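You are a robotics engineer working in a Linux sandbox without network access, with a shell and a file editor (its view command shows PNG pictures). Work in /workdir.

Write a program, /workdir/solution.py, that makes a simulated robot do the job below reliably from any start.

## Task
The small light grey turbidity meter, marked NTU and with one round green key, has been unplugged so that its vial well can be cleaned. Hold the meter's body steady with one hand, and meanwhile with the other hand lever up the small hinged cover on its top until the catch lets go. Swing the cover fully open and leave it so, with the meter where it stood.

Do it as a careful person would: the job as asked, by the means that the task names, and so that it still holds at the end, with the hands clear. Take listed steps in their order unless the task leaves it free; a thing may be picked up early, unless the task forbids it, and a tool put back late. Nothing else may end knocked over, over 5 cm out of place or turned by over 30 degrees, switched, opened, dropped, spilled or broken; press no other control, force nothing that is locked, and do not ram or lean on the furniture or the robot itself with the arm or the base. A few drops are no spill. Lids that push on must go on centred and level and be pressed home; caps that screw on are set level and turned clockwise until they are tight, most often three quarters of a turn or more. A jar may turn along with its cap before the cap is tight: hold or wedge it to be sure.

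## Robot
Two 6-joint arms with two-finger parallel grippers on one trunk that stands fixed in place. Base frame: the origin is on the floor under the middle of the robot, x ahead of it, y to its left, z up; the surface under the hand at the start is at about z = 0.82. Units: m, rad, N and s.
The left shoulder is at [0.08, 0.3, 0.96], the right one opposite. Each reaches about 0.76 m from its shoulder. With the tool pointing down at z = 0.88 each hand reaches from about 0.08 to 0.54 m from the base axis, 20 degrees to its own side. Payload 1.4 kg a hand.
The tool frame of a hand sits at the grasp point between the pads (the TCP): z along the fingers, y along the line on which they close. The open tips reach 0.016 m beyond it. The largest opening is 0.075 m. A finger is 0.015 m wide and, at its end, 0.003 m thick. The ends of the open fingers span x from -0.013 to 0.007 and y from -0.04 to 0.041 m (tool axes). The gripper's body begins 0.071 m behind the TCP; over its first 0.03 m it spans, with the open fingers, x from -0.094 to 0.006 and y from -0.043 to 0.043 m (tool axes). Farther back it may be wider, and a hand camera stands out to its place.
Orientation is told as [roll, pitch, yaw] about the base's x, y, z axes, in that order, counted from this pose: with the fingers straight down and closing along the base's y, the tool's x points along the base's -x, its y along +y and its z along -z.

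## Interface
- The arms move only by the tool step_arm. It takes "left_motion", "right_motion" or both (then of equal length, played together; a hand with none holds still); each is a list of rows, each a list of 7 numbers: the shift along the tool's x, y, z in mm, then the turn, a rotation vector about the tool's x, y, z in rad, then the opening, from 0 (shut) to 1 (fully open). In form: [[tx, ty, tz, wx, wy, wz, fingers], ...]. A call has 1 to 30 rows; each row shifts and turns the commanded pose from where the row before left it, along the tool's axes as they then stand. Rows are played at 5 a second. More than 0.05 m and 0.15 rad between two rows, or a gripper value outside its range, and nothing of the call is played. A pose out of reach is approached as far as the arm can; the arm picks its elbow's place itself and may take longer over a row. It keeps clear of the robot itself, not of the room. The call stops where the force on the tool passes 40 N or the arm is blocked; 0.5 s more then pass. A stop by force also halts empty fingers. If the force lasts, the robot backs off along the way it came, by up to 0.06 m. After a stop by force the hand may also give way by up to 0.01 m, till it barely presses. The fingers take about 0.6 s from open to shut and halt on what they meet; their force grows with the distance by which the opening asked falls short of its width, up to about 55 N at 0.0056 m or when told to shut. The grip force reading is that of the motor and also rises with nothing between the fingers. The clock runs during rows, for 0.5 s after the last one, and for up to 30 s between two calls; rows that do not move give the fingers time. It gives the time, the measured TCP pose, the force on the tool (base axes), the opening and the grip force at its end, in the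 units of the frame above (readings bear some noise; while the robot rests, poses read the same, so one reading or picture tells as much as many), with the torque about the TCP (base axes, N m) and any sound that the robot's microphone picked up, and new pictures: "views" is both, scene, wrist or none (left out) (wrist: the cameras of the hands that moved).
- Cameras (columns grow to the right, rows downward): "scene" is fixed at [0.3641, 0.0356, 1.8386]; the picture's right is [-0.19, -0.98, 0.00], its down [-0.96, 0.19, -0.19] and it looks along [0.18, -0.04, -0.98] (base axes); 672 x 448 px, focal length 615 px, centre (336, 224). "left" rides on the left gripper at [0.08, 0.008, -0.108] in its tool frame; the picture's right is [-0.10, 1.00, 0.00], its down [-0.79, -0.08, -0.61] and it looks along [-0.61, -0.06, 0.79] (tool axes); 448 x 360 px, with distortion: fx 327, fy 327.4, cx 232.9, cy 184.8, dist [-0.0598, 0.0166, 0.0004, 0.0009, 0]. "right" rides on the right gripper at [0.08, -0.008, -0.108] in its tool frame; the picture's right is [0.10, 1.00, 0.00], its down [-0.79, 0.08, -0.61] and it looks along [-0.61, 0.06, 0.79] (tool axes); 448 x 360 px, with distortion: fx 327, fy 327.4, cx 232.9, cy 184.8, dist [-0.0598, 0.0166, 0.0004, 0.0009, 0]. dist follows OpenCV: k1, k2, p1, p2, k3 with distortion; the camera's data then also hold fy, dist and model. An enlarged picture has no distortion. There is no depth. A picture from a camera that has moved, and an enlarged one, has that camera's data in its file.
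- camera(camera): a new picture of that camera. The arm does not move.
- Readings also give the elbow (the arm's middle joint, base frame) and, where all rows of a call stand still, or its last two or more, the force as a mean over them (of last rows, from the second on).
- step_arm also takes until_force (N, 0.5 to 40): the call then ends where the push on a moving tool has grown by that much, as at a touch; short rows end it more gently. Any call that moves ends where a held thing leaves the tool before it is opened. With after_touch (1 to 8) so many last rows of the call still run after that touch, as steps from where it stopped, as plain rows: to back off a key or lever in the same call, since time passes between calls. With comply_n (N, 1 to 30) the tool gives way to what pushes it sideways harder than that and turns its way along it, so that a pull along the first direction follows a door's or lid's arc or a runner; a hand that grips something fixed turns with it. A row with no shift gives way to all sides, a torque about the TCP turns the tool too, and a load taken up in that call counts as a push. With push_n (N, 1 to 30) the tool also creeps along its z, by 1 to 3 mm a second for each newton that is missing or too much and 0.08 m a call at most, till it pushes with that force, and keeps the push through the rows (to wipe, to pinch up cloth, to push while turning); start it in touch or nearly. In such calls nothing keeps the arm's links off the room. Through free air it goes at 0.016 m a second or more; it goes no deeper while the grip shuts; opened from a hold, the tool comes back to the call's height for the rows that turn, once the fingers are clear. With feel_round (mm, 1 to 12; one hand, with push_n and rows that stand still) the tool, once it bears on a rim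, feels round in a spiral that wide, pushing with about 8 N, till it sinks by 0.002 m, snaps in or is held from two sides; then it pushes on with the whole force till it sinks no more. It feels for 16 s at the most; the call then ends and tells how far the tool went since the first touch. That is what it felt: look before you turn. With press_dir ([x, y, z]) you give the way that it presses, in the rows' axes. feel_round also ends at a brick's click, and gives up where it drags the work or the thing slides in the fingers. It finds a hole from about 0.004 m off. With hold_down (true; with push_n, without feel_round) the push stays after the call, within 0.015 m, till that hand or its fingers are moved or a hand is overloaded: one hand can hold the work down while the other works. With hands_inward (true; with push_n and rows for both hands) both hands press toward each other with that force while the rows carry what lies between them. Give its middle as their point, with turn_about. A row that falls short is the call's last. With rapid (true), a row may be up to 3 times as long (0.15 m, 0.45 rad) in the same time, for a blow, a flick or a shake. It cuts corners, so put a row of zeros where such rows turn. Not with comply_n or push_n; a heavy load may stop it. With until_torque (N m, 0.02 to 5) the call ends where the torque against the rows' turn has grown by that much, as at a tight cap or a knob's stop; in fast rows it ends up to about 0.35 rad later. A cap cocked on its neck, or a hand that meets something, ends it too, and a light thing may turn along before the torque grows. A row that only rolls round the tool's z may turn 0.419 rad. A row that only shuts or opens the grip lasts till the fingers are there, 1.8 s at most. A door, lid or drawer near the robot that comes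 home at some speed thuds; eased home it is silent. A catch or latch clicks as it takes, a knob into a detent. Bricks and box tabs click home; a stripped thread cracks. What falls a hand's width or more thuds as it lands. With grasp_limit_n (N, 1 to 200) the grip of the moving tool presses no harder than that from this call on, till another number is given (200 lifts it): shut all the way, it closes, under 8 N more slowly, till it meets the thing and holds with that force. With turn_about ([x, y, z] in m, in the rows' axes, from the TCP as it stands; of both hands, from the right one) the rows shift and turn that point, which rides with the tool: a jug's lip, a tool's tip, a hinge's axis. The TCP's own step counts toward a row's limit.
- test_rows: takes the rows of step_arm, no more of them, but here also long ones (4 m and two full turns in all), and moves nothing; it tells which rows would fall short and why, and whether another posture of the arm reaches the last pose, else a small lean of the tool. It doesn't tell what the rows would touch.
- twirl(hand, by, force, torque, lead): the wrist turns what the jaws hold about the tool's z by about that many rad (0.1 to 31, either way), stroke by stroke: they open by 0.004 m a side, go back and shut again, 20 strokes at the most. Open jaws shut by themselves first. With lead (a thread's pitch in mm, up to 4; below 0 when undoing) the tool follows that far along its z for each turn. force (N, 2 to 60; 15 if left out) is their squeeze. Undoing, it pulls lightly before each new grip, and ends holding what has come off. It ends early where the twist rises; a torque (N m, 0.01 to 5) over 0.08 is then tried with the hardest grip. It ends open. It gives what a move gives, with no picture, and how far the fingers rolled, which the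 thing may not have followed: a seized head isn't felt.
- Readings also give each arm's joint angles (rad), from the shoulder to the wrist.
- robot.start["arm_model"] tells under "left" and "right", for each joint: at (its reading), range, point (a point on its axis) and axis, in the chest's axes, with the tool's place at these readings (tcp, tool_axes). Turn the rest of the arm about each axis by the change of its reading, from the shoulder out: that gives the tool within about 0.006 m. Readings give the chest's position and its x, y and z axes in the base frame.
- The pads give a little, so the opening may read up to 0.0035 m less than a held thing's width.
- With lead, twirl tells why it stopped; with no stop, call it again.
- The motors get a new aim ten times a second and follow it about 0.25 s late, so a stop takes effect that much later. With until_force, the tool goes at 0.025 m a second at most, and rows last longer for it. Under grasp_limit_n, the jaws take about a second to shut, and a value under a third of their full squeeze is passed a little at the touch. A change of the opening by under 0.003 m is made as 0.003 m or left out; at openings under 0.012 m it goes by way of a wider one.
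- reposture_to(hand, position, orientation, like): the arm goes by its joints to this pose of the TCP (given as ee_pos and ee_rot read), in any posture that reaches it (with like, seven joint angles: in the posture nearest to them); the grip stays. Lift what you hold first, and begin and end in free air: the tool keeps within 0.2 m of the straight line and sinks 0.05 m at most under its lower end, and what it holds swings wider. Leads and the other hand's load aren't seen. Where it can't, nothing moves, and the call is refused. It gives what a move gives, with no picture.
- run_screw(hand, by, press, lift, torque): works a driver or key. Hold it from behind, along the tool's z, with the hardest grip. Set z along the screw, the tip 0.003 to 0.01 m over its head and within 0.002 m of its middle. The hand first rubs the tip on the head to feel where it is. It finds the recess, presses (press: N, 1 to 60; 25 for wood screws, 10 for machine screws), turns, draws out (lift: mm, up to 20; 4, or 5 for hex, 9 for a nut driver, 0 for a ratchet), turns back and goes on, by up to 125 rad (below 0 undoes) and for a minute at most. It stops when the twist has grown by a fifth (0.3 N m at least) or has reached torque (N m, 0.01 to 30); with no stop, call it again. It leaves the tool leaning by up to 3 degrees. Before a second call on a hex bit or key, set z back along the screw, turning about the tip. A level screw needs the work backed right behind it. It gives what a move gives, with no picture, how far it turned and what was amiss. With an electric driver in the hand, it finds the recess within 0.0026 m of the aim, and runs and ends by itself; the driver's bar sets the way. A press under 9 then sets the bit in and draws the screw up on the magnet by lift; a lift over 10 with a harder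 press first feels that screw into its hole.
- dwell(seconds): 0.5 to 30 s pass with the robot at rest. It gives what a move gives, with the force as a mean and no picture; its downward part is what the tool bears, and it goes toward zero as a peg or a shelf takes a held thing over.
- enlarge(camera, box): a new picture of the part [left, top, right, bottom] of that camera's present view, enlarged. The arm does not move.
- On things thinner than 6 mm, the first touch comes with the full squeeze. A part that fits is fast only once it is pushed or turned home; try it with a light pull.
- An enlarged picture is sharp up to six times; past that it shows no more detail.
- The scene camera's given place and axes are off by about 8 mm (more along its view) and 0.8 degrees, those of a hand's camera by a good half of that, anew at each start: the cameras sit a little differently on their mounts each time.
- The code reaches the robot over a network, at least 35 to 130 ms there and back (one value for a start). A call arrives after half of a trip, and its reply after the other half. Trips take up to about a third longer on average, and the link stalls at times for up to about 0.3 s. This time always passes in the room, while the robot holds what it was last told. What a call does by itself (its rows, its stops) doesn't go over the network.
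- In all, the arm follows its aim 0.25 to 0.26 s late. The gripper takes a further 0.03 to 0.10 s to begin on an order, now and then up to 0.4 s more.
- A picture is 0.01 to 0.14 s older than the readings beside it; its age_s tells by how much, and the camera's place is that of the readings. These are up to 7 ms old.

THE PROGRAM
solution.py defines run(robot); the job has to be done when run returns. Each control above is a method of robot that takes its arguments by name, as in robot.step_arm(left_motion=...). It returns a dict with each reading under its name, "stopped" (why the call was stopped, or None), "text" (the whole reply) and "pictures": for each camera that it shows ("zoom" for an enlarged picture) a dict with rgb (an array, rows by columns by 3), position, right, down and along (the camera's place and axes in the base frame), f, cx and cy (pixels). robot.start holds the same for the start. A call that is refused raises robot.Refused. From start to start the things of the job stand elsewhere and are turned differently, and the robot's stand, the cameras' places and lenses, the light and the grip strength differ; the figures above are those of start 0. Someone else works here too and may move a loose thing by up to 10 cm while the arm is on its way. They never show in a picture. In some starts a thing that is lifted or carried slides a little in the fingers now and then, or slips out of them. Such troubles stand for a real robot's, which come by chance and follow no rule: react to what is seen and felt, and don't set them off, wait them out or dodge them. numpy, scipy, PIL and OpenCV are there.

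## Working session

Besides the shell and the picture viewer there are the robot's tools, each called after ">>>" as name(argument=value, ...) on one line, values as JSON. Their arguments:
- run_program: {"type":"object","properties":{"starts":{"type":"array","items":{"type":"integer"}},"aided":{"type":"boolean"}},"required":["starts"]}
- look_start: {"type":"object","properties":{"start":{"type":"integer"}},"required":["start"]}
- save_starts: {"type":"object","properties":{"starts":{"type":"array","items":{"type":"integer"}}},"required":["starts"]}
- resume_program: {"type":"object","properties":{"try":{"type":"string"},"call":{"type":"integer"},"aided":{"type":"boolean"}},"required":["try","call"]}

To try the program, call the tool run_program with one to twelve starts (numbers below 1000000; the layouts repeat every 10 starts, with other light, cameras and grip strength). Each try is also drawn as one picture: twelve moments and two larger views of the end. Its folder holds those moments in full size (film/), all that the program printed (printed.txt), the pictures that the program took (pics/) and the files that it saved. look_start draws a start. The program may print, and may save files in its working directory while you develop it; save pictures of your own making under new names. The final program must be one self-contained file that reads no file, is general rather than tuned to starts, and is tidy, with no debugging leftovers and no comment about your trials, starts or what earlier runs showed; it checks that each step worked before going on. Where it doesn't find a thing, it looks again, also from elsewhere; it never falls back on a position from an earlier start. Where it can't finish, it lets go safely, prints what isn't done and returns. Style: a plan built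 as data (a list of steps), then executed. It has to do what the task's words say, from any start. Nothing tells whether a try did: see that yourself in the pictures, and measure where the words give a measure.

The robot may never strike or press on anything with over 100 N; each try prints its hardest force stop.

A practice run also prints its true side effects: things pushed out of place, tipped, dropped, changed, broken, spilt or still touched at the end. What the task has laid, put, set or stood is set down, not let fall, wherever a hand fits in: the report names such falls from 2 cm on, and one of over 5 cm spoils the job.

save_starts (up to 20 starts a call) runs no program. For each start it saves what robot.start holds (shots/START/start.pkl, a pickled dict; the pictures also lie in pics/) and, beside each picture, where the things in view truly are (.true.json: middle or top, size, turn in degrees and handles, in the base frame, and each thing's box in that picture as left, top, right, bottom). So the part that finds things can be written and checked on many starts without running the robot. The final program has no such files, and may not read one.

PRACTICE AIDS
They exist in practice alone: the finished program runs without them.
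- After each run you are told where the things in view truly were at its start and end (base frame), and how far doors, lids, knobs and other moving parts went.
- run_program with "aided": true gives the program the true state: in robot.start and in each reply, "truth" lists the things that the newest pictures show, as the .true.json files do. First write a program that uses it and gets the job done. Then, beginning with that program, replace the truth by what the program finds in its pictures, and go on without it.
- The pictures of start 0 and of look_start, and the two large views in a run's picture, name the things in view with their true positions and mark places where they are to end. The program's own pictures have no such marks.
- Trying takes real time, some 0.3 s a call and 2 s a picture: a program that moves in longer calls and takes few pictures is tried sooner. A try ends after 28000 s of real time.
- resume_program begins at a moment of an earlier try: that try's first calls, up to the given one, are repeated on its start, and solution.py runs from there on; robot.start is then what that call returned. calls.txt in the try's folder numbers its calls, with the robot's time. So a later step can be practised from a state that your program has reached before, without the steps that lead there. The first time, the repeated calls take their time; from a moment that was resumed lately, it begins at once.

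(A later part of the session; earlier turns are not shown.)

```bash
cd /workdir && cat src/b_vision.py
```

```text
# ---------------------------------------------------------------- the meter's outline

class Solid:
    """A convex block: a box whose top may slope along y, with edges rounded by a radius."""

    def __init__(self, box, slope=0.0, radius=0.0):
        low, high = box[0] + radius, box[1] - radius
        corners = np.array([[x, y, z] for x in (low[0], high[0]) for y in (low[1], high[1]) for z in (low[2], high[2])])
        corners[1::2, 2] += slope * corners[1::2, 1]
        self.radius = radius
        self.normals = unit(np.array([[-1, 0, 0], [1, 0, 0], [0, -1, 0], [0, 1, 0], [0, 0, -1], [0, -slope, 1.0]]))
        self.offsets = (corners @ self.normals.T).max(0) + radius
        touches = np.abs(corners @ self.normals.T + radius - self.offsets) < 1e-9
        self.edges = [(corners[i], corners[j], np.flatnonzero(touches[i] & touches[j]))
                      for i in range(8) for j in range(i) if (touches[i] & touches[j]).sum() == 2]

    def crossed(self, starts, rays):
        """Whether each ray from its start passes through the block."""
        rate = rays @ self.normals.T
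        room = (self.offsets - starts @ self.normals.T) / np.where(np.abs(rate) < 1e-9, 1e-9, rate)
        enter = np.where(rate < 0, room, 0).max(-1)
        return np.where(rate < 0, np.inf, room).min(-1) > np.maximum(enter, 0)

    def outline(self, eye):
        """Edges seen from the eye: the silhouette of a rounded block, all near edges of a sharp one."""
        lines = []
        for a, b, faces in self.edges:
            facing = (self.normals[faces] @ (eye - a) > self.radius).sum()
            if facing == 1 or (facing == 2 and not self.radius):
                side = unit(np.cross(b - a, eye - a))
                side *= np.sign(side @ self.normals[faces].sum(0))
                lines.append(line(a + self.radius * side, b + self.radius * side, side))
        return np.concatenate(lines) if lines else np.zeros((0, 9))


def line(a, b, side, spacing=0.004):
    """Samples along an edge, as rows of point, direction and the direction to its outer side."""
    n = max(1, int(np.linalg.norm(b - a) / spacing))
    points = a + (np.arange(n)[:, None] + 0.5) / n * (b - a)
    return np.c_[points, np.tile(unit(b - a), (n, 1)), np.tile(side, (n, 1))]


def loop(corners, spacing=0.004):
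    middle = np.mean(corners, 0)
    return np.concatenate([line(a, b, unit((a + b) / 2 - middle), spacing)
                           for a, b in zip(corners, np.roll(corners, -1, 0))])


def panel_frame(half, front, rear):
    corners = ((-half, front), (half, front), (half, rear), (-half, rear))
    return loop(np.array([on_panel(x, y, 0.002) for x, y in corners]))


BODY_SOLIDS = [Solid(CONSOLE, PANEL_SLOPE, 0.006), Solid(DECK, radius=0.006), Solid(TOWER)]
COVER_SOLID = Solid(COVER)
BEZEL_OUTER = panel_frame(0.053, -0.0678, -0.0298)
BEZEL_INNER = panel_frame(0.050, -0.0653, -0.0332)
GREEN_KEY = loop(np.array([on_panel(0.04 + 0.0095 * np.cos(a), -0.0928 + 0.009 * np.sin(a), 0.0024)
                           for a in np.linspace(0, 2 * np.pi, 16, endpoint=False)]))
BOW_LINES = [(BAR + [s * x0, 0, z0], BAR + [s * x1, 0, z1]) for s in (-1, 1) for x0, z0, x1, z1 in (
    (0.0, 0.0, 0.0125, 0.0), (0.016, -0.0008, 0.0192, -0.004), (BAR_HALF, -0.0075, BAR_HALF, -0.025))]
DARK, EITHER, BRIGHT = 1, 0, -1


def meter_outline(eye, angle):
    """Visible edge samples of the meter (in its frame), their polarity, and which ones ride on the cover."""
    hinge = cover_pose(angle)
    cover_eye = apply(inverse(hinge), [eye])[0]
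    bow = []
    for a, b in BOW_LINES:
        side = unit(np.cross(b - a, cover_eye - a))
        if abs(unit(b - a) @ unit(cover_eye - a)) < 0.95:
            bow += [line(a + s * BAR_RADIUS * side, b + s * BAR_RADIUS * side, s * side, 0.0016) for s in (-1, 1)]
    parts = [(s.outline(eye), BRIGHT if s.radius else EITHER, s, False) for s in BODY_SOLIDS]
    parts += [(COVER_SOLID.outline(cover_eye), EITHER, COVER_SOLID, True), (np.concatenate(bow), DARK, None, True)]
    if BODY_SOLIDS[0].normals[5] @ unit(eye - on_panel(0, -0.05)) > 0.15:
        parts += [(edge, polarity, BODY_SOLIDS[0], False)
                  for edge, polarity in ((BEZEL_OUTER, DARK), (BEZEL_INNER, BRIGHT), (GREEN_KEY, DARK))]
    samples, polarities, moving = [], [], []
    for edge, polarity, own, on_cover in parts:
        if on_cover:
            edge = np.c_[apply(hinge, edge[:, :3]), edge[:, 3:6] @ hinge[:3, :3].T, edge[:, 6:] @ hinge[:3, :3].T]
        rays = unit(eye - edge[:, :3])
        starts = edge[:, :3] + 0.003 * rays
        seen = np.ones(len(edge), bool)
        for solid in BODY_SOLIDS + [COVER_SOLID]:
            if solid is not own:
                frame = inverse(hinge) if solid is COVER_SOLID else np.eye(4)
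                seen &= ~solid.crossed(apply(frame, starts), rays @ frame[:3, :3].T)
                if polarity == BRIGHT and edge is not BEZEL_INNER:
                    seen &= ~solid.crossed(apply(frame, starts), -rays @ frame[:3, :3].T)
        samples.append(edge[seen])
        polarities.append(np.full(seen.sum(), polarity))
        moving.append(np.full(seen.sum(), on_cover))
    return np.concatenate(samples), np.concatenate(polarities), np.concatenate(moving)


# ---------------------------------------------------------------- pictures

class View:
    """An undistorted picture with its camera, its brightness gradients and a mask of what the robot hides."""

    BINS = 16

    def __init__(self, picture):
        self.focal = np.array([picture["f"], picture.get("fy", picture["f"])], float)
        self.centre = np.array([picture["cx"], picture["cy"]], float)
        self.rgb = np.ascontiguousarray(picture["rgb"])
        self.size = np.array(self.rgb.shape[1::-1])
        if picture.get("dist") is not None:
            K = np.array([[self.focal[0], 0, self.centre[0]], [0, self.focal[1], self.centre[1]], [0, 0, 1]])
            maps = cv2.initUndistortRectifyMap(K, np.array(picture["dist"], float), None, K,
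                                               tuple(map(int, self.size)), cv2.CV_32FC1)
            self.rgb = cv2.remap(self.rgb, *maps, cv2.INTER_CUBIC, borderMode=cv2.BORDER_REPLICATE)
        axes = np.c_[picture["right"], picture["down"], picture["along"]]
        self.camera = pose(Rotation.from_matrix(axes).as_matrix(), picture["position"])
        grey = (self.rgb @ np.array([0.5, 0.25, 0.25])).astype(np.float32)
        grey = cv2.GaussianBlur(grey / max(np.percentile(grey, 97), 60), (0, 0), 0.9)
        self.gradient = np.dstack([cv2.Sobel(grey, -1, 1, 0), cv2.Sobel(grey, -1, 0, 1)]) / 8
        self.hidden = np.zeros(grey.shape, np.uint8)

    def project(self, local):
        return self.centre + self.focal * local[..., :2] / np.maximum(local[..., 2:], 0.01)

    def pixels(self, points):
        return self.project(apply(inverse(self.camera), points))

    def hide(self, centres, radii):
        """Masks the convex outline of some spheres."""
        local = apply(inverse(self.camera), centres)
        ahead = local[:, 2] > 0.02
        if ahead.any():
            turn = np.linspace(0, 2 * np.pi, 8, endpoint=False)
            ring = np.c_[np.cos(turn), np.sin(turn), 0 * turn]
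            rim = self.project(local[ahead, None] + radii[ahead, None, None] * ring).reshape(-1, 2)
            cv2.fillConvexPoly(self.hidden, cv2.convexHull(np.clip(rim, -5000, 5000).astype(np.int32)), 1)

    def shows(self, uv, border=4):
        inside = ((uv > border) & (uv < self.size - 1 - border)).all(-1)
        at = np.clip(np.rint(uv), 0, self.size - 1).astype(int)
        return inside & (self.hidden[at[..., 1], at[..., 0]] == 0)

    def edges(self, T, samples):
        """Pixels and outward normals of edge samples whose frame is at T in the camera's frame."""
        uv = self.project(apply(T, samples[:, :3]))
        along = self.project(apply(T, samples[:, :3] + 1e-4 * samples[:, 3:6])) - uv
        outward = self.project(apply(T, samples[:, :3] + 1e-4 * samples[:, 6:])) - uv
        normal = unit(along[..., ::-1] * [1, -1] + 1e-12)
        return uv, normal * np.sign((normal * outward).sum(-1, keepdims=True) + 1e-12)

    def edge_maps(self, spread):
        """Per direction, then per direction of either sign: how clearly such an edge lies within spread pixels."""
        strength = np.linalg.norm(self.gradient, axis=-1) + 1e-6
        disc = cv2.getStructuringElement(cv2.MORPH_ELLIPSE, (2 * spread + 1,) * 2)
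        maps = []
        for a in np.arange(self.BINS) * 2 * np.pi / self.BINS:
            agreement = np.maximum(self.gradient @ np.float32([np.cos(a), np.sin(a)]) / strength, 0)
            response = strength ** 2 / (strength ** 2 + 0.02 ** 2) * agreement ** 8
            maps.append(cv2.GaussianBlur(cv2.dilate(response, disc), (0, 0), spread / 2))
        maps = np.array(maps)
        maps = np.concatenate([maps, 0.7 * np.maximum(maps, np.roll(maps, self.BINS // 2, 0))])
        maps[:, self.hidden > 0] = maps[:, [0, -1]] = maps[:, :, [0, -1]] = 0.3
        return maps

    def agreement(self, maps, uv, normal, polarity):
        turn = np.arctan2(normal[..., 1], normal[..., 0]) + np.pi * (polarity == BRIGHT)
        layer = np.rint(turn * self.BINS / (2 * np.pi)).astype(int) % self.BINS + self.BINS * (polarity == EITHER)
        at = np.clip(np.rint(uv), 0, self.size - 1).astype(int)
        return maps[layer, at[..., 1], at[..., 0]].mean(-1)

    def nearest_edges(self, uv, normal, polarity, reach):
        """Offset along each normal to the best edge within reach, and how clear that edge is (0 to 1)."""
        steps = np.arange(-reach - 0.5, reach + 0.51, 0.5)
        at = (uv[:, None] + steps[:, None] * normal[:, None]).astype(np.float32)
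        gradient = cv2.remap(self.gradient, at[..., 0], at[..., 1], cv2.INTER_LINEAR)
        across = (gradient * normal[:, None]).sum(-1)
        across = np.where(polarity[:, None] == EITHER, np.abs(across), across * polarity[:, None])
        before, here, after = across[:, :-2], across[:, 1:-1], across[:, 2:]
        peak = (here > before) & (here >= after) & (here > 0.85 * np.linalg.norm(gradient[:, 1:-1], axis=-1))
        clear = np.where(peak, here ** 2 / (here ** 2 + 0.012 ** 2), 0)
        best = (clear * np.exp(-(steps[1:-1] / reach) ** 2)).argmax(1)
        i = np.arange(len(uv))
        curve = np.minimum(before[i, best] - 2 * here[i, best] + after[i, best], -1e-9)
        fine = np.clip(0.25 * (before[i, best] - after[i, best]) / curve, -0.25, 0.25)
        return steps[1:-1][best] + fine, clear[i, best]


def fit_edges(view, outline, x, sigma, reaches):
    """Adjusts the parameters x (zero-mean prior with sigma) so that an outline lies on the picture's edges.

    outline(x) gives samples, their polarity, and a function from parameters to their places in the camera's
    frame. Returns the parameters, their covariance, and for each visible sample how well it is matched.
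    """
    x, covariance, matched = np.array(x, float), np.diag(sigma ** 2), np.zeros(0)
    for reach in reaches:
        frame, samples, polarity, place = outline(x)
        uv, normal = view.edges(frame, samples)
        seen = view.shows(uv)
        if seen.sum() < 12:
            return x, covariance, np.zeros(0)
        uv, normal = uv[seen], normal[seen]
        offset, clear = view.nearest_edges(uv, normal, polarity[seen], reach)
        J = np.stack([((view.project(place(x + 1e-5 * e)[seen]) - uv) * normal).sum(-1) / 1e-5
                      for e in np.eye(len(x))], -1)
        step = np.zeros(len(x))
        for _ in range(5):
            miss = offset - J @ step
            weight = clear / (1 + (miss / (0.4 * reach)) ** 2) ** 2 / 2.0 ** 2
            covariance = np.linalg.inv(J.T @ (J * weight[:, None]) + np.diag(sigma ** -2.0))
            step = covariance @ (J.T @ (weight * offset) - x / sigma ** 2)
        x = x + step
        matched = clear * np.exp(-(miss / 1.8) ** 2)
    return x, covariance, matched


def nudged(camera, x):
    """A camera pose turned by x[:3] about its own axes and shifted by x[3:6] along them."""
    return camera @ pose(turn_matrix(x[..., :3]), x[..., 3:6])


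class Sighting:
    """The meter fitted in one picture. Parameters: the camera's error (6), the meter's x, y, yaw, the cover."""

    def __init__(self, view, camera, meter, angle, sigma, x=np.zeros(10), reaches=(8, 6, 4, 3, 2.5, 2, 2)):
        def state(x):
            return (nudged(camera, x), pose(rot(2, x[8]) @ meter[:3, :3], meter[:3, 3] + [x[6], x[7], 0]),
                    angle + x[9])

        def outline(x):
            C, M, a = state(x)
            samples, polarity, moving = meter_outline((inverse(M) @ C)[:3, 3], a)
            self.on_cover = moving[view.shows(view.project(apply(inverse(C) @ M, samples[:, :3])))]

            def place(y):
                C, M, b = state(y)
                points = np.where(moving[:, None], apply(cover_pose(b - a), samples[:, :3]), samples[:, :3])
                return apply(inverse(C) @ M, points)

            return inverse(C) @ M, samples, polarity, place

        self.x, self.covariance, self.matched = fit_edges(view, outline, x, sigma, reaches)
        self.camera, self.meter, self.angle = state(self.x)
        self.support = self.matched.mean() if len(self.matched) else 0.0
        self.score = (self.matched - 0.25).sum() - ((self.x / sigma) ** 2).sum()


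SCENE_DOUBT = np.array([0.008] * 3 + [0.005, 0.005, 0.008] + [0.03, 0.03, 0.2, 0.02])
HAND_DOUBT = np.array([0.05] * 3 + [0.005, 0.005, 0.008] + [0.03, 0.03, 0.2, 0.02])
SEARCH_AREA = ((0.25, 0.85), (-0.35, 0.45))


def best_apart(scores, places, count, apart):
    """Indices of the best few scores whose places lie apart."""
    chosen, scores = [], scores.copy()
    while len(chosen) < count and np.isfinite(scores).any():
        chosen.append(scores.argmax())
        scores[np.linalg.norm(places - places[chosen[-1]], axis=-1) < apart] = -np.inf
    return chosen


def search_meter(view, area, angle, doubt):
    """Seeks the meter's body at any heading over an area (x range, y range) of the bench. None if it isn't there."""
    maps = view.edge_maps(4)
    grid = np.stack(np.meshgrid(*[np.arange(a, b, 0.01) for a, b in area], [BENCH_Z]), -1).reshape(-1, 3)
    uv = view.pixels(grid + [0, 0, PANEL_TOP])
    inside = ((uv > 0) & (uv < view.size - 1)).all(-1)
    grid, uv = grid[inside], uv[inside].astype(int)
    brightness = cv2.blur(view.rgb.mean(-1), (41, 41))[uv[:, 1], uv[:, 0]]
    grid = grid[brightness >= np.percentile(brightness, 40)] if len(grid) else grid
    if not len(grid):
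        return None
    scores, meters = [], []
    for yaw in np.radians(np.arange(0, 360, 5)):
        M = pose(rot(2, yaw), grid)
        middle = inverse(view.camera) @ pose(rot(2, yaw), np.median(grid, 0))
        samples, polarity, moving = meter_outline(inverse(middle)[:3, 3], 0.0)
        use = np.flatnonzero(~moving & (polarity != EITHER))[::3]
        uv = view.project(apply(inverse(view.camera) @ M, samples[use, :3]))
        scores.append(view.agreement(maps, uv, view.edges(middle, samples[use])[1], polarity[use]))
        meters.append(M)
    scores, meters = np.concatenate(scores), np.concatenate(meters)
    places = np.c_[meters[:, :2, 3], 0.12 * meters[:, :2, 0]]
    found = [Sighting(view, view.camera, meters[i], angle, doubt) for i in best_apart(scores, places, 6, 0.04)]
    best = max(found, key=lambda s: s.score)
    return best if best.support > 0.5 and len(best.matched) > 100 else None


def sight_cover(view, body):
    """Refits a sighting in this picture, with the cover at whatever angle fits best."""
    body = Sighting(view, body.camera, body.meter, body.angle, SCENE_DOUBT, reaches=(6, 4, 3))
    maps = view.edge_maps(3)
    frame = inverse(body.camera) @ body.meter
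    angles, scores = np.radians(np.arange(0, 91, 1.5)), []
    for a in angles:
        samples, polarity, moving = meter_outline(inverse(frame)[:3, 3], a)
        scores.append(view.agreement(maps, *view.edges(frame, samples[moving]), polarity[moving]))
    guesses = [0.0, FULLY_OPEN, *angles[best_apart(np.array(scores), angles[:, None], 6, 0.04)]]
    doubt = np.r_[SCENE_DOUBT[:9], 0.1]
    fits = [Sighting(view, body.camera, body.meter, a, doubt, reaches=(4, 3, 2, 2)) for a in guesses]
    return max(fits, key=lambda s: s.score)


def sight_from_hand(view, camera, meter, angle, doubt, angle_doubt):
    """Finds where a hand camera truly is from its picture of the meter; doubt scales the search."""
    sigma = np.r_[doubt * np.array([0.06] * 3 + [0.014] * 3), 1e-5, 1e-5, 1e-5, angle_doubt]
    maps = view.edge_maps(4)
    samples, polarity, _ = meter_outline((inverse(meter) @ camera)[:3, 3], angle)
    samples, polarity = samples[::2], polarity[::2]
    span = np.arange(-int(22 * doubt), int(22 * doubt) + 1) * 4.0
    shifts = np.stack(np.meshgrid(span, span), -1).reshape(-1, 2)
    turns = np.c_[shifts[:, 1], -shifts[:, 0], np.zeros((len(shifts), 8))] / view.focal[0]
    bar = apply(inverse(camera) @ meter @ cover_pose(angle), [BAR])[0]
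    scores, guesses = [], []
    for roll in np.linspace(-1.5, 1.5, 5) * sigma[2]:
        for nearer in np.linspace(-2.1, 2.1, 7) * sigma[5]:
            spin = roll * unit(bar)
            x = np.r_[spin, nearer * unit(bar), np.zeros(4)]
            uv, normal = view.edges(inverse(nudged(camera, x)) @ meter, samples)
            near = ((uv > -span[-1]) & (uv < view.size + span[-1])).all(-1)
            if near.sum() > 12:
                fit = view.agreement(maps, uv[near] + shifts[:, None], normal[near], polarity[near])
                guesses.append(x + turns)
                scores.append((fit - 0.3) * near.sum() - 0.2 * ((guesses[-1] / sigma) ** 2).sum(-1))
    if not scores:
        return None
    scores, guesses = np.concatenate(scores), np.concatenate(guesses)
    fits = [Sighting(view, camera, meter, angle, sigma, guesses[i], (12, 9, 7, 5, 4, 3, 2.5, 2, 2))
            for i in best_apart(scores, guesses[:, :6] / sigma[:6], 5, 0.9)]
    return max(fits, key=lambda s: s.score)


# Outline of a finger as the hand camera sees it, from its outer side over the tip to the pad's far edge.
FINGER_OUTLINE = np.array([
    [0.0109, 0.0205, -0.0396], [0.0055, 0.0078, -0.0096], [0.0062, 0.0028, 0.0154], [0.0057, 0.0002, 0.0158],
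    [-0.0046, -0.0001, 0.0158], [-0.0192, 0.0001, 0.0003], [-0.0436, 0.0016, -0.0283]])
FINGER_SIDES = np.array([[0, 1, 0], [0, 1, 0], [0, 0, 1], [0, -1, 0], [0, -1, 0], [0, -1, 0.0]])
MOUNT_ERROR = np.array([0.004] * 3 + [0.003, 0.003, 0.006])


def calibrate_mount(view, mount, opening):
    """The camera's true pose in the tool frame, from where the fingers appear, and how well they matched."""
    finger = np.concatenate([line(a, b, side, 0.0005 if side[2] else 0.0012)
                             for a, b, side in zip(FINGER_OUTLINE, FINGER_OUTLINE[1:], FINGER_SIDES)])
    finger[:, 1] += opening / 2
    samples = np.r_[finger, finger * np.tile([1, -1, 1], 3)]
    polarity = np.full(len(samples), EITHER)

    def outline(x):
        return (inverse(nudged(mount, x)), samples, polarity,
                lambda y: apply(inverse(nudged(mount, y)), samples[:, :3]))

    span = np.linspace(-0.0105, 0.0105, 15)
    guesses = np.stack(np.meshgrid(0, 0, 0, span, span, 1.6 * span[::2]), -1).reshape(-1, 6)
    frames = inverse(nudged(mount, guesses))
    scores = view.agreement(view.edge_maps(2), *view.edges(frames, samples), polarity)
    fits = [fit_edges(view, outline, guesses[i], MOUNT_ERROR, (5, 4, 3, 2, 2))
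            for i in best_apart(scores, guesses, 4, 0.004)]
    x, _, matched = max(fits, key=lambda f: f[2].sum() - ((f[0] / MOUNT_ERROR) ** 2).sum())
    return nudged(mount, x), matched.sum() / len(samples)


# ---------------------------------------------------------------- the tall dispenser bottle beside the meter

BOTTLE = [(0.066, 0.005), (0.066, 0.14), (0.026, 0.21)]
BOTTLE_CAPS = [[(0.031, 0.212), (0.031, 0.243)], [(0.027, 0.345), (0.027, 0.362)]]
SPOUT_LENGTH, SPOUT_TOP, SPOUT_TIP = 0.13, 0.235, 0.165


def find_dispenser(view):
    """The pose of the brown bottle with green caps (x along its spout), or None if the picture shows none."""
    r, g, b = np.moveaxis(cv2.GaussianBlur(view.rgb, (0, 0), 1.2).astype(np.float32) + 4, -1, 0)
    greyish = (np.abs(r / g - 1) < 0.35) & (np.abs(b / g - 1) < 0.35)
    tint = [np.median((c / g)[greyish]) for c in (r, b)]
    r, b = r / tint[0], b / tint[1]
    brown = (r > 1.4 * g) & (r > 1.5 * b) & (g > 0.2 * r)
    green = (g > 1.25 * r) & (g > 1.03 * b) & (g > 40)
    count, blobs, stats, middles = cv2.connectedComponentsWithStats((brown & (view.hidden == 0)).astype(np.uint8))
    if count < 2 or stats[1:, 4].max() < 400:
        return None
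    largest = 1 + stats[1:, 4].argmax()
    glass = np.zeros(brown.shape, np.uint8)
    cv2.fillConvexPoly(glass, cv2.convexHull(cv2.findNonZero((blobs == largest).astype(np.uint8))), 1)
    maybe_label = g > 0.6 * np.percentile(g, 99)
    gains = [np.where(view.hidden > 0, 0, gain) for gain in (
        np.where(brown | (glass > 0), 1, np.where(maybe_label, -0.1, -0.5)), np.where(green, 2, -0.8))]
    turn = np.radians(np.arange(0, 360, 5))
    ring = np.c_[np.cos(turn), np.sin(turn), 0 * turn]

    def overlap(foot):
        total = 0
        for profile, gain in [(BOTTLE, gains[0])] + [(cap, gains[1]) for cap in BOTTLE_CAPS]:
            rim = view.pixels(np.concatenate([foot + radius * ring + [0, 0, z] for radius, z in profile]))
            mask = np.zeros(brown.shape, np.uint8)
            cv2.fillConvexPoly(mask, cv2.convexHull(np.rint(rim).astype(np.int32)), 1)
            total += gain[mask > 0].sum()
        return total

    ray = view.camera[:3, :3] @ np.r_[(middles[largest] - view.centre) / view.focal, 1]
    on_ray = view.camera[:3, 3] + np.arange(0.15, 1.5, 0.02)[:, None] * ray
    feet = [np.r_[point[:2], BENCH_Z] for point in on_ray if -0.08 < point[2] - BENCH_Z < 0.2]
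    if not feet:
        return None
    foot = max(feet, key=overlap)
    level = view.camera[2, 2] > -0.4  # a level view tells little of the spout, and its tilt shows as a height
    moves = np.r_[ring[::9], [[0, 0, 1], [0, 0, -1]]] if level else ring[::9]
    for step in np.repeat([0.02, 0.01, 0.005, 0.002], 4):
        foot = max([foot, *(foot + step * moves)], key=overlap)
    foot[2] = BENCH_Z
    thin = cv2.morphologyEx(np.minimum(r, g), cv2.MORPH_TOPHAT, np.ones((13, 13), np.uint8))
    thin = cv2.GaussianBlur(np.minimum(thin, 50), (0, 0), 1.5)
    uv = view.pixels(foot + [0, 0, SPOUT_TOP] + np.linspace(0.045, 0.12, 16)[:, None] * ring[:, None])
    at = np.clip(np.rint(uv), 0, view.size - 1).astype(int)
    line_seen = np.where(view.shows(uv) & ~level, thin[at[..., 1], at[..., 0]], 15).mean(-1)
    facing_user = 5 * np.cos(turn - np.pi)
    return pose(rot(2, turn[(line_seen + facing_user).argmax()]), foot)
```

```bash
cd /workdir && cat src/c_plan.py
```

```text
# ---------------------------------------------------------------- what the arms keep clear of

DISPENSER_PARTS = [  # capsules: from, to, radius
    ((0, 0, 0), (0, 0, 0.125), 0.07), ((0, 0, 0.14), (0, 0, 0.34), 0.036),
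    ((0, 0, SPOUT_TOP), (SPOUT_LENGTH, 0, SPOUT_TOP), 0.007),
    ((SPOUT_LENGTH, 0, SPOUT_TOP), (SPOUT_LENGTH, 0, SPOUT_TIP), 0.006)]
FOOTPRINT = np.array([[-0.1, -0.125, -1], [0.1, 0.125, 1]])
COVER_SWEEP = np.array([[-0.035, 0.02, 0.085], [0.035, 0.165, 0.175]])
TRUNK = np.array([[-1, -0.4, 0], [0.14, 0.4, 1.0]])
DISPENSER_MARGIN, METER_MARGIN, ARM_MARGIN, JOINT_MARGIN = 0.03, 0.035, 0.03, 0.1


def capsule_distance(points, a, b, radius):
    a, span = np.array(a), np.subtract(b, a)
    share = np.clip((points - a) @ span / (span @ span), 0, 1)
    return np.linalg.norm(points - a - share[..., None] * span, axis=-1) - radius


def cover_distances(local, angle):
    """Distances from points in the meter frame to the cover and to its bow handle."""
    points = apply(inverse(cover_pose(angle)), local)
    return box_distance(points, COVER), box_distance(points, BOW)


def arm_distance(spheres, others):
    """Least distance from each posture of one arm to any of some postures of the other."""
    others = others.reshape(-1, len(RADII), 3)
    between = cdist(spheres.reshape(-1, 3), others.reshape(-1, 3)) - np.tile(RADII, len(others))
    return (between.min(-1).reshape(spheres.shape[:-1]) - RADII).min(-1)


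class Room:
    """The bench as last seen. A gap is the distance left beyond the safety margin, so it should be positive."""

    def __init__(self, right_y, left_y):
        self.meter, self.angle, self.dispenser = None, 0.0, None
        # Tall instruments may stand outside the lane between the hands' first places.
        self.sides = [np.array([[0.36, left_y + 0.06, 0], [2, 2, 1.06]]),
                      np.array([[0.36, -2, 0], [2, right_y - 0.05, 1.06]])]

    def dispenser_gap(self, spheres):
        if self.dispenser is None:
            return np.ones(spheres.shape[:-2])
        local = apply(inverse(self.dispenser), spheres)
        distance = np.min([capsule_distance(local, *part) for part in DISPENSER_PARTS], 0)
        return (distance - RADII).min(-1) - DISPENSER_MARGIN

    def bench_gap(self, spheres):
        """Gap to everything but the meter: the dispenser, low glassware, the sides and the trunk."""
        distance = np.min([box_distance(spheres, box) for box in self.sides], 0)
        distance[..., :-2] = np.minimum(distance, box_distance(spheres, TRUNK))[..., :-2]
        away = 1.0 if self.meter is None else box_distance(apply(inverse(self.meter), spheres), FOOTPRINT)
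        floor = BENCH_Z + np.interp(away, [-0.005, 0, 0.1, 0.15], [0, 0.065, 0.065, 0.125])
        distance = np.minimum(distance, spheres[..., 2] - floor)
        return np.minimum((distance - RADII).min(-1), self.dispenser_gap(spheres))

    def meter_gap(self, spheres):
        if self.meter is None:
            return np.ones(spheres.shape[:-2])
        local = apply(inverse(self.meter), spheres)
        distance = np.min([body_distance(local), *cover_distances(local, self.angle)], 0)
        return (distance - RADII).min(-1) - METER_MARGIN


JOINT_WEIGHTS = np.array([1.0, 1.0, 0.8, 0.6, 0.5, 0.25])


def find_route(arm, room, start, goal, opening, other):
    """Tool poses along a free way between two postures (a lazily checked roadmap), or None."""
    def gap(q):
        spheres = arm.spheres(q, opening)
        limits = np.minimum(q - arm.range[:, 0], arm.range[:, 1] - q).min(-1)
        limits = np.minimum(limits, arm.joints(arm.chain(q)[0])[1]) - JOINT_MARGIN
        return np.stack([room.bench_gap(spheres), room.meter_gap(spheres), 0.1 * limits,
                         arm_distance(spheres, other) - ARM_MARGIN], -1)

    ends = np.array([start, goal])
    end_gaps = gap(ends) - 0.003

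    def free(q):
        allowed = end_gaps[:, None] + 0.03 * cdist(ends * JOINT_WEIGHTS, q * JOINT_WEIGHTS)[..., None]
        return (gap(q) >= np.minimum(allowed.min(0), 0)).all(-1)

    def between(i, j):
        return np.linspace(nodes[i], nodes[j], int(np.linalg.norm((nodes[i] - nodes[j]) * JOINT_WEIGHTS) / 0.03) + 2)

    rng = np.random.default_rng(0)
    for count in (0, 300, 1000):
        samples = start + rng.random((count, 1)) * (goal - start)
        samples += rng.normal(size=(count, 6)) * rng.uniform(0.05, 0.35, (count, 1)) / JOINT_WEIGHTS
        nodes = np.r_[ends, samples[free(samples)]] if count else ends
        lengths = cdist(nodes * JOINT_WEIGHTS, nodes * JOINT_WEIGHTS) ** 1.3 + 0.1
        for _ in range(400):
            before = dijkstra(lengths, indices=1, return_predecessors=True)[1]
            if before[0] < 0:
                break
            edges = [(0, before[0])]
            while edges[-1][1] != 1:
                edges.append((edges[-1][1], before[edges[-1][1]]))
            blocked = [(i, j) for i, j in edges if not free(between(i, j)).all()]
            if not blocked:
                return arm.chain(np.concatenate([between(i, j)[1:] for i, j in edges]))[0]
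            for i, j in blocked:
                lengths[i, j] = lengths[j, i] = 0
    return None


def way_up(arm, room, start, rise):
    """The finger opening and least sideways shift with which a hand can rise straight past the dispenser."""
    def gap(opening, shift):
        path = shifted(start, shift * start[:3, 1] + np.linspace(0, rise, 10)[:, None] * UP)
        return min(room.dispenser_gap(arm.spheres(arm.joints(path)[0], opening)).min(), 0.004)

    ways = [(FULL_OPENING, 0.0)] + [(0.0, shift) for shift in np.linspace(-0.04, 0.04, 17)]
    return max(ways, key=lambda way: gap(*way) - 0.1 * abs(way[1]))


# ---------------------------------------------------------------- ways to hold the body and to move the cover

UP = np.array([0.0, 0.0, 1.0])
FINGERTIP = np.array([0.0, 0.0, 0.016])
GRIP_POINT = np.array([-0.005, 0.0, 0.006])
APPROACH_OPENING, RELEASE_OPENING = 0.030, 0.024
PUSHABLE = np.radians(19)  # from here on the catch has let go and fingertips fit under the cover
STROKE_ENDS = np.radians([27, 35, 48, 90])
HOVER = 0.012
HOLD_SPOTS = [(on_panel(s * x, y), cost) for s in (-1, 1) for x, y, cost in (
    (0.066, -0.045, 0.0), (0.074, -0.022, 0.15), (0.078, -0.062, 0.15), (0.080, -0.100, 0.5))]
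HOLD_SPOTS += [(np.array([s * 0.079, y, DECK_Z]), 0.9) for s in (-1, 1) for y in (0.045, 0.09)]
KEYS = np.array([on_panel(x, -0.0928) for x in (-0.04, 0.04)])
LANDMARKS = np.array([[s * x, y, z] for s in (-1, 1) for x, y, z in (
    (0.054, 0.006, 0.085), (0.054, 0.114, 0.085), (0.1, 0.0, 0.083), (0.1, 0.125, DECK_Z),
    on_panel(0.053, -0.03), on_panel(0.053, -0.068), on_panel(0.1, -0.125))])
BOW_POINTS = np.concatenate([np.linspace(a, b, 5) for a, b in BOW_LINES])
SHUT_FINGER_EDGES = np.array([[[x0, s * 0.003, 0.016], [x1, s * 0.018, -0.04]]
                              for s in (-1, 1) for x0, x1 in ((0.006, 0.009), (-0.005, -0.055))])

# A candidate path of one hand, as tool poses in the meter frame: standoff, ready, the poses at work, back,
# standoff. With it go the arm's spheres along it, and the cover's angle at its end.
Option = namedtuple("Option", "kind hand path spheres end cost")


def combinations(*values):
    return [v.ravel() for v in np.meshgrid(*values, indexing="ij")]


def shortfall(value, wanted):
    return np.maximum(1 - value / wanted, 0)


def downward_orientations(room):
    """Tool orientations, in the meter frame, with the fingers down or leaning away from the robot."""
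    heading, lean, roll = map(np.radians, combinations(range(-90, 91, 15), range(10, 61, 10), range(-100, 101, 20)))
    return room.meter[:3, :3].T @ rot(2, heading) @ rot(1, -lean) @ POINTING_DOWN @ rot(2, roll), lean


def landmarks_in_view(T):
    rays = unit(apply(inverse(T), LANDMARKS) - CAMERA_AT)
    return ((rays @ CAMERA_ALONG > 0.85) & (rays[..., 0] > -0.7)).sum(-1)


def best_options(kind, arm, room, paths, end, cost, opening, meter_gap, count):
    """The cheapest few unlike paths that the arm can follow freely."""
    q, spare = arm.joints(room.meter @ paths)
    spare = spare.min(-1)
    keep = (spare > JOINT_MARGIN) & np.isfinite(cost)
    paths, cost = paths[keep], (cost + 2.5 * shortfall(spare, 0.4) ** 2)[keep]
    spheres = arm.spheres(q[keep], opening)
    wide = np.minimum(room.bench_gap(spheres).min(-1), room.meter_gap(spheres[:, 0])) + 0.012
    close = meter_gap(apply(inverse(room.meter), spheres))
    cost = (cost + 2 * shortfall(wide, 0.025) ** 2 + shortfall(close, 0.008) ** 2
            + shortfall(landmarks_in_view(paths[:, 0]), 5))
    places = np.concatenate([0.1 * paths[..., :3, :3], paths[..., :3, 3:]], -1)[:, [1, -2]].reshape(len(paths), 24)
    return [Option(kind, arm.name, paths[i], spheres[i], end, cost[i])
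            for i in best_apart(np.where((wide > 0) & (close > 0), -cost, -np.inf), places, count, 0.04)]


def hold_options(arm, room):
    """Shut fingertips over a bare spot of the body."""
    R, lean = downward_orientations(room)
    turn, spot = combinations(range(len(R)), range(len(HOLD_SPOTS)))
    places, costs = map(np.array, zip(*HOLD_SPOTS))
    heights = np.array([0.1, 0.045, HOVER, 0.045, 0.1])[:, None] * UP
    paths = pose(R[turn, None], (places[spot] - R[turn] @ FINGERTIP)[:, None] + heights)
    margin = np.where(NEAR_TIP, 0.008, 0.02) + RADII

    def meter_gap(local):
        keys = np.linalg.norm(local[..., None, :] - KEYS, axis=-1).min(-1) - 0.03 - RADII
        sweep = box_distance(local, COVER_SWEEP) - 0.02 - RADII
        body = body_distance(local) - margin
        return np.min([keys, sweep, np.where(NEAR_TIP & (body > 0), 1, body)], 0).min((-1, -2))

    cost = costs[spot] + 0.6 * lean[turn] ** 2
    return best_options("hold", arm, room, paths, room.angle, cost, 0.0, meter_gap, 200)


def grip_options(arm, room, end):
    """The bar pinched and carried along its arc up to an angle."""
    flip, slant, first, slip = combinations([0, np.pi], np.radians(np.arange(-70, 71, 10)),
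                                            np.radians(np.arange(-65, 66, 5)), np.linspace(0, 1.4, 8))
    angles = np.linspace(room.angle, end, 8)
    tilt = first[:, None] - slip[:, None] * (angles - angles[0])
    R = rot(0, -tilt) @ (rot(1, slant) @ rot(2, flip) @ POINTING_DOWN)[:, None]
    on_cover = pose(R, BAR - R @ GRIP_POINT)
    bow = apply(inverse(on_cover), BOW_POINTS)
    on_pad = (bow[..., 2] < 0.021) & (bow[..., 0] < 0.012) & (bow[..., 0] - 0.92 * bow[..., 2] > -0.027)
    prying = np.where(on_pad, np.abs(bow[..., 1]), 0).max((-1, -2))
    arc = cover_pose(angles) @ on_cover
    ready, back = (shifted(T, -0.03 * T[..., :3, 2]) for T in (arc[:, :1], arc[:, -1:]))
    standoffs = [shifted(T, 0.03 * UP - 0.01 * T[..., :3, 2]) for T in (ready, back)]
    paths = np.concatenate([standoffs[0], ready, arc, back, standoffs[1]], 1)
    cost = (0.7 * (tilt[:, 0] ** 2 + tilt[:, -1] ** 2) + 0.3 * (tilt[:, 0] - tilt[:, -1]) ** 2 + 0.3 * slant ** 2
            + 150 * prying + np.interp(end, STROKE_ENDS, [5.0, 2.7, 1.9, 0]))
    openings = np.r_[[APPROACH_OPENING] * 3, [2 * BAR_RADIUS] * (len(angles) - 2), [RELEASE_OPENING] * 3]

    def meter_gap(local):
        cover, handle = cover_distances(local, np.pad(angles, 2, "edge"))
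        distance = np.min([body_distance(local) - 0.008, cover, np.where(NEAR_TIP, 1, handle)], 0)
        return (distance - RADII - np.where(NEAR_TIP, 0.002, 0.006)).min((-1, -2))

    cost[prying > 0.009] = np.inf
    return best_options("grip", arm, room, paths, end, cost, openings, meter_gap, 30)


def push_options(arm, room):
    """Shut fingers driven against the raised cover's underside."""
    R, lean = downward_orientations(room)
    angles = np.linspace(room.angle, FULLY_OPEN, 6)
    corners = apply(cover_pose(angles), [[0, COVER[0, 1], z] for z in COVER[:, 2]])
    edges = np.einsum("kij,ecj->keci", R, SHUT_FINGER_EDGES)[:, None]
    tips, along = edges[..., 0, :], edges[..., 1, :] - edges[..., 0, :]
    below = np.minimum(0.022, 0.55 * (corners[:, 0, 2] - TOWER[1, 2]))
    z = corners[:, 0, 2] - below - tips[..., 2].min(-1)
    lift = (z[..., None] + tips[..., 2] - PIVOT[2]) * np.cos(angles)[:, None]
    plate = PIVOT[1] + (COVER[1, 2] - 0.003 - PIVOT[2] - lift) / np.sin(angles)[:, None]
    y = (plate - tips[..., 1]).min(-1)
    for corner in np.moveaxis(corners, 1, 0):
        share = (corner[:, 2:] - z[..., None] - tips[..., 2]) / (along[..., 2] + 1e-9)
        touch = corner[:, 1:2] - tips[..., 1] - share * along[..., 1]
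        y = np.minimum(y, np.where((share >= 0) & (share <= 1), touch, 1).min(-1))
    places = np.stack([0 * y, y, z], -1)
    depth = np.maximum(y + tips[..., 1].max(-1) - corners[:, 0, 1], 0)
    back = np.stack([0 * y, -depth - 0.018, 0 * y], -1)
    ready, done = places[:, 0] + back[:, 0], places[:, -1] + back[:, -1]
    away = np.array([0, -0.02, 0.05])
    paths = pose(R[:, None], np.stack([ready + away, ready, *np.moveaxis(places, 1, 0), done, done + away], 1))
    cost = 0.4 * lean ** 2 + R[:, 0, 2] ** 2 + 4 * np.minimum(R[:, 1, 2], 0) ** 2
    touching = np.pad(np.ones(len(angles), bool), 2)[:, None] & ON_FINGER

    def meter_gap(local):
        cover = np.min(cover_distances(local, np.pad(angles, 2, "edge")), 0)
        return (np.minimum(body_distance(local), np.where(touching, 1, cover)) - RADII - 0.008).min((-1, -2))

    return best_options("push", arm, room, paths, FULLY_OPEN, cost, 0.0, meter_gap, 30)


def choose_stroke_and_hold(arms, room, tried):
    """The best way for one hand to open the cover further, with a hold for the other hand that leaves it room.

    Once the catch has let go, the hold is None if the arms have no room for both.
    """
    ends = [end for end in STROKE_ENDS[:-1] if end > room.angle + 0.2] + [FULLY_OPEN]
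    strokes = [option for arm in arms for end in ends for option in grip_options(arm, room, end)]
    if room.angle > PUSHABLE:
        strokes += [option for arm in arms for option in push_options(arm, room)]
    holds = {arm.name: hold_options(arm, room) for arm in arms}

    def cost(option):
        likeness = [np.exp(-np.abs(old.path[1] - option.path[1]).sum()) for old in tried
                    if (old.kind, old.hand) == (option.kind, option.hand)]
        return option.cost + 0.8 * sum(likeness)

    strokes.sort(key=cost)
    best, least = ((strokes[0], None), cost(strokes[0]) + 8) if strokes and room.angle > PUSHABLE else (None, np.inf)
    for stroke in strokes:
        for options in (holds[name] for name in holds if name != stroke.hand):
            options = [hold for hold in options if cost(stroke) + hold.cost < least]
            if options:
                gaps = arm_distance(np.array([hold.spheres[2] for hold in options]), stroke.spheres) - ARM_MARGIN
                totals = cost(stroke) + np.array([cost(hold) for hold in options]) + 1.5 * shortfall(gaps, 0.03)
                totals[gaps < 0] = np.inf
                if totals.min() < least:
                    best, least = (stroke, options[totals.argmin()]), totals.min()
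    return best
```

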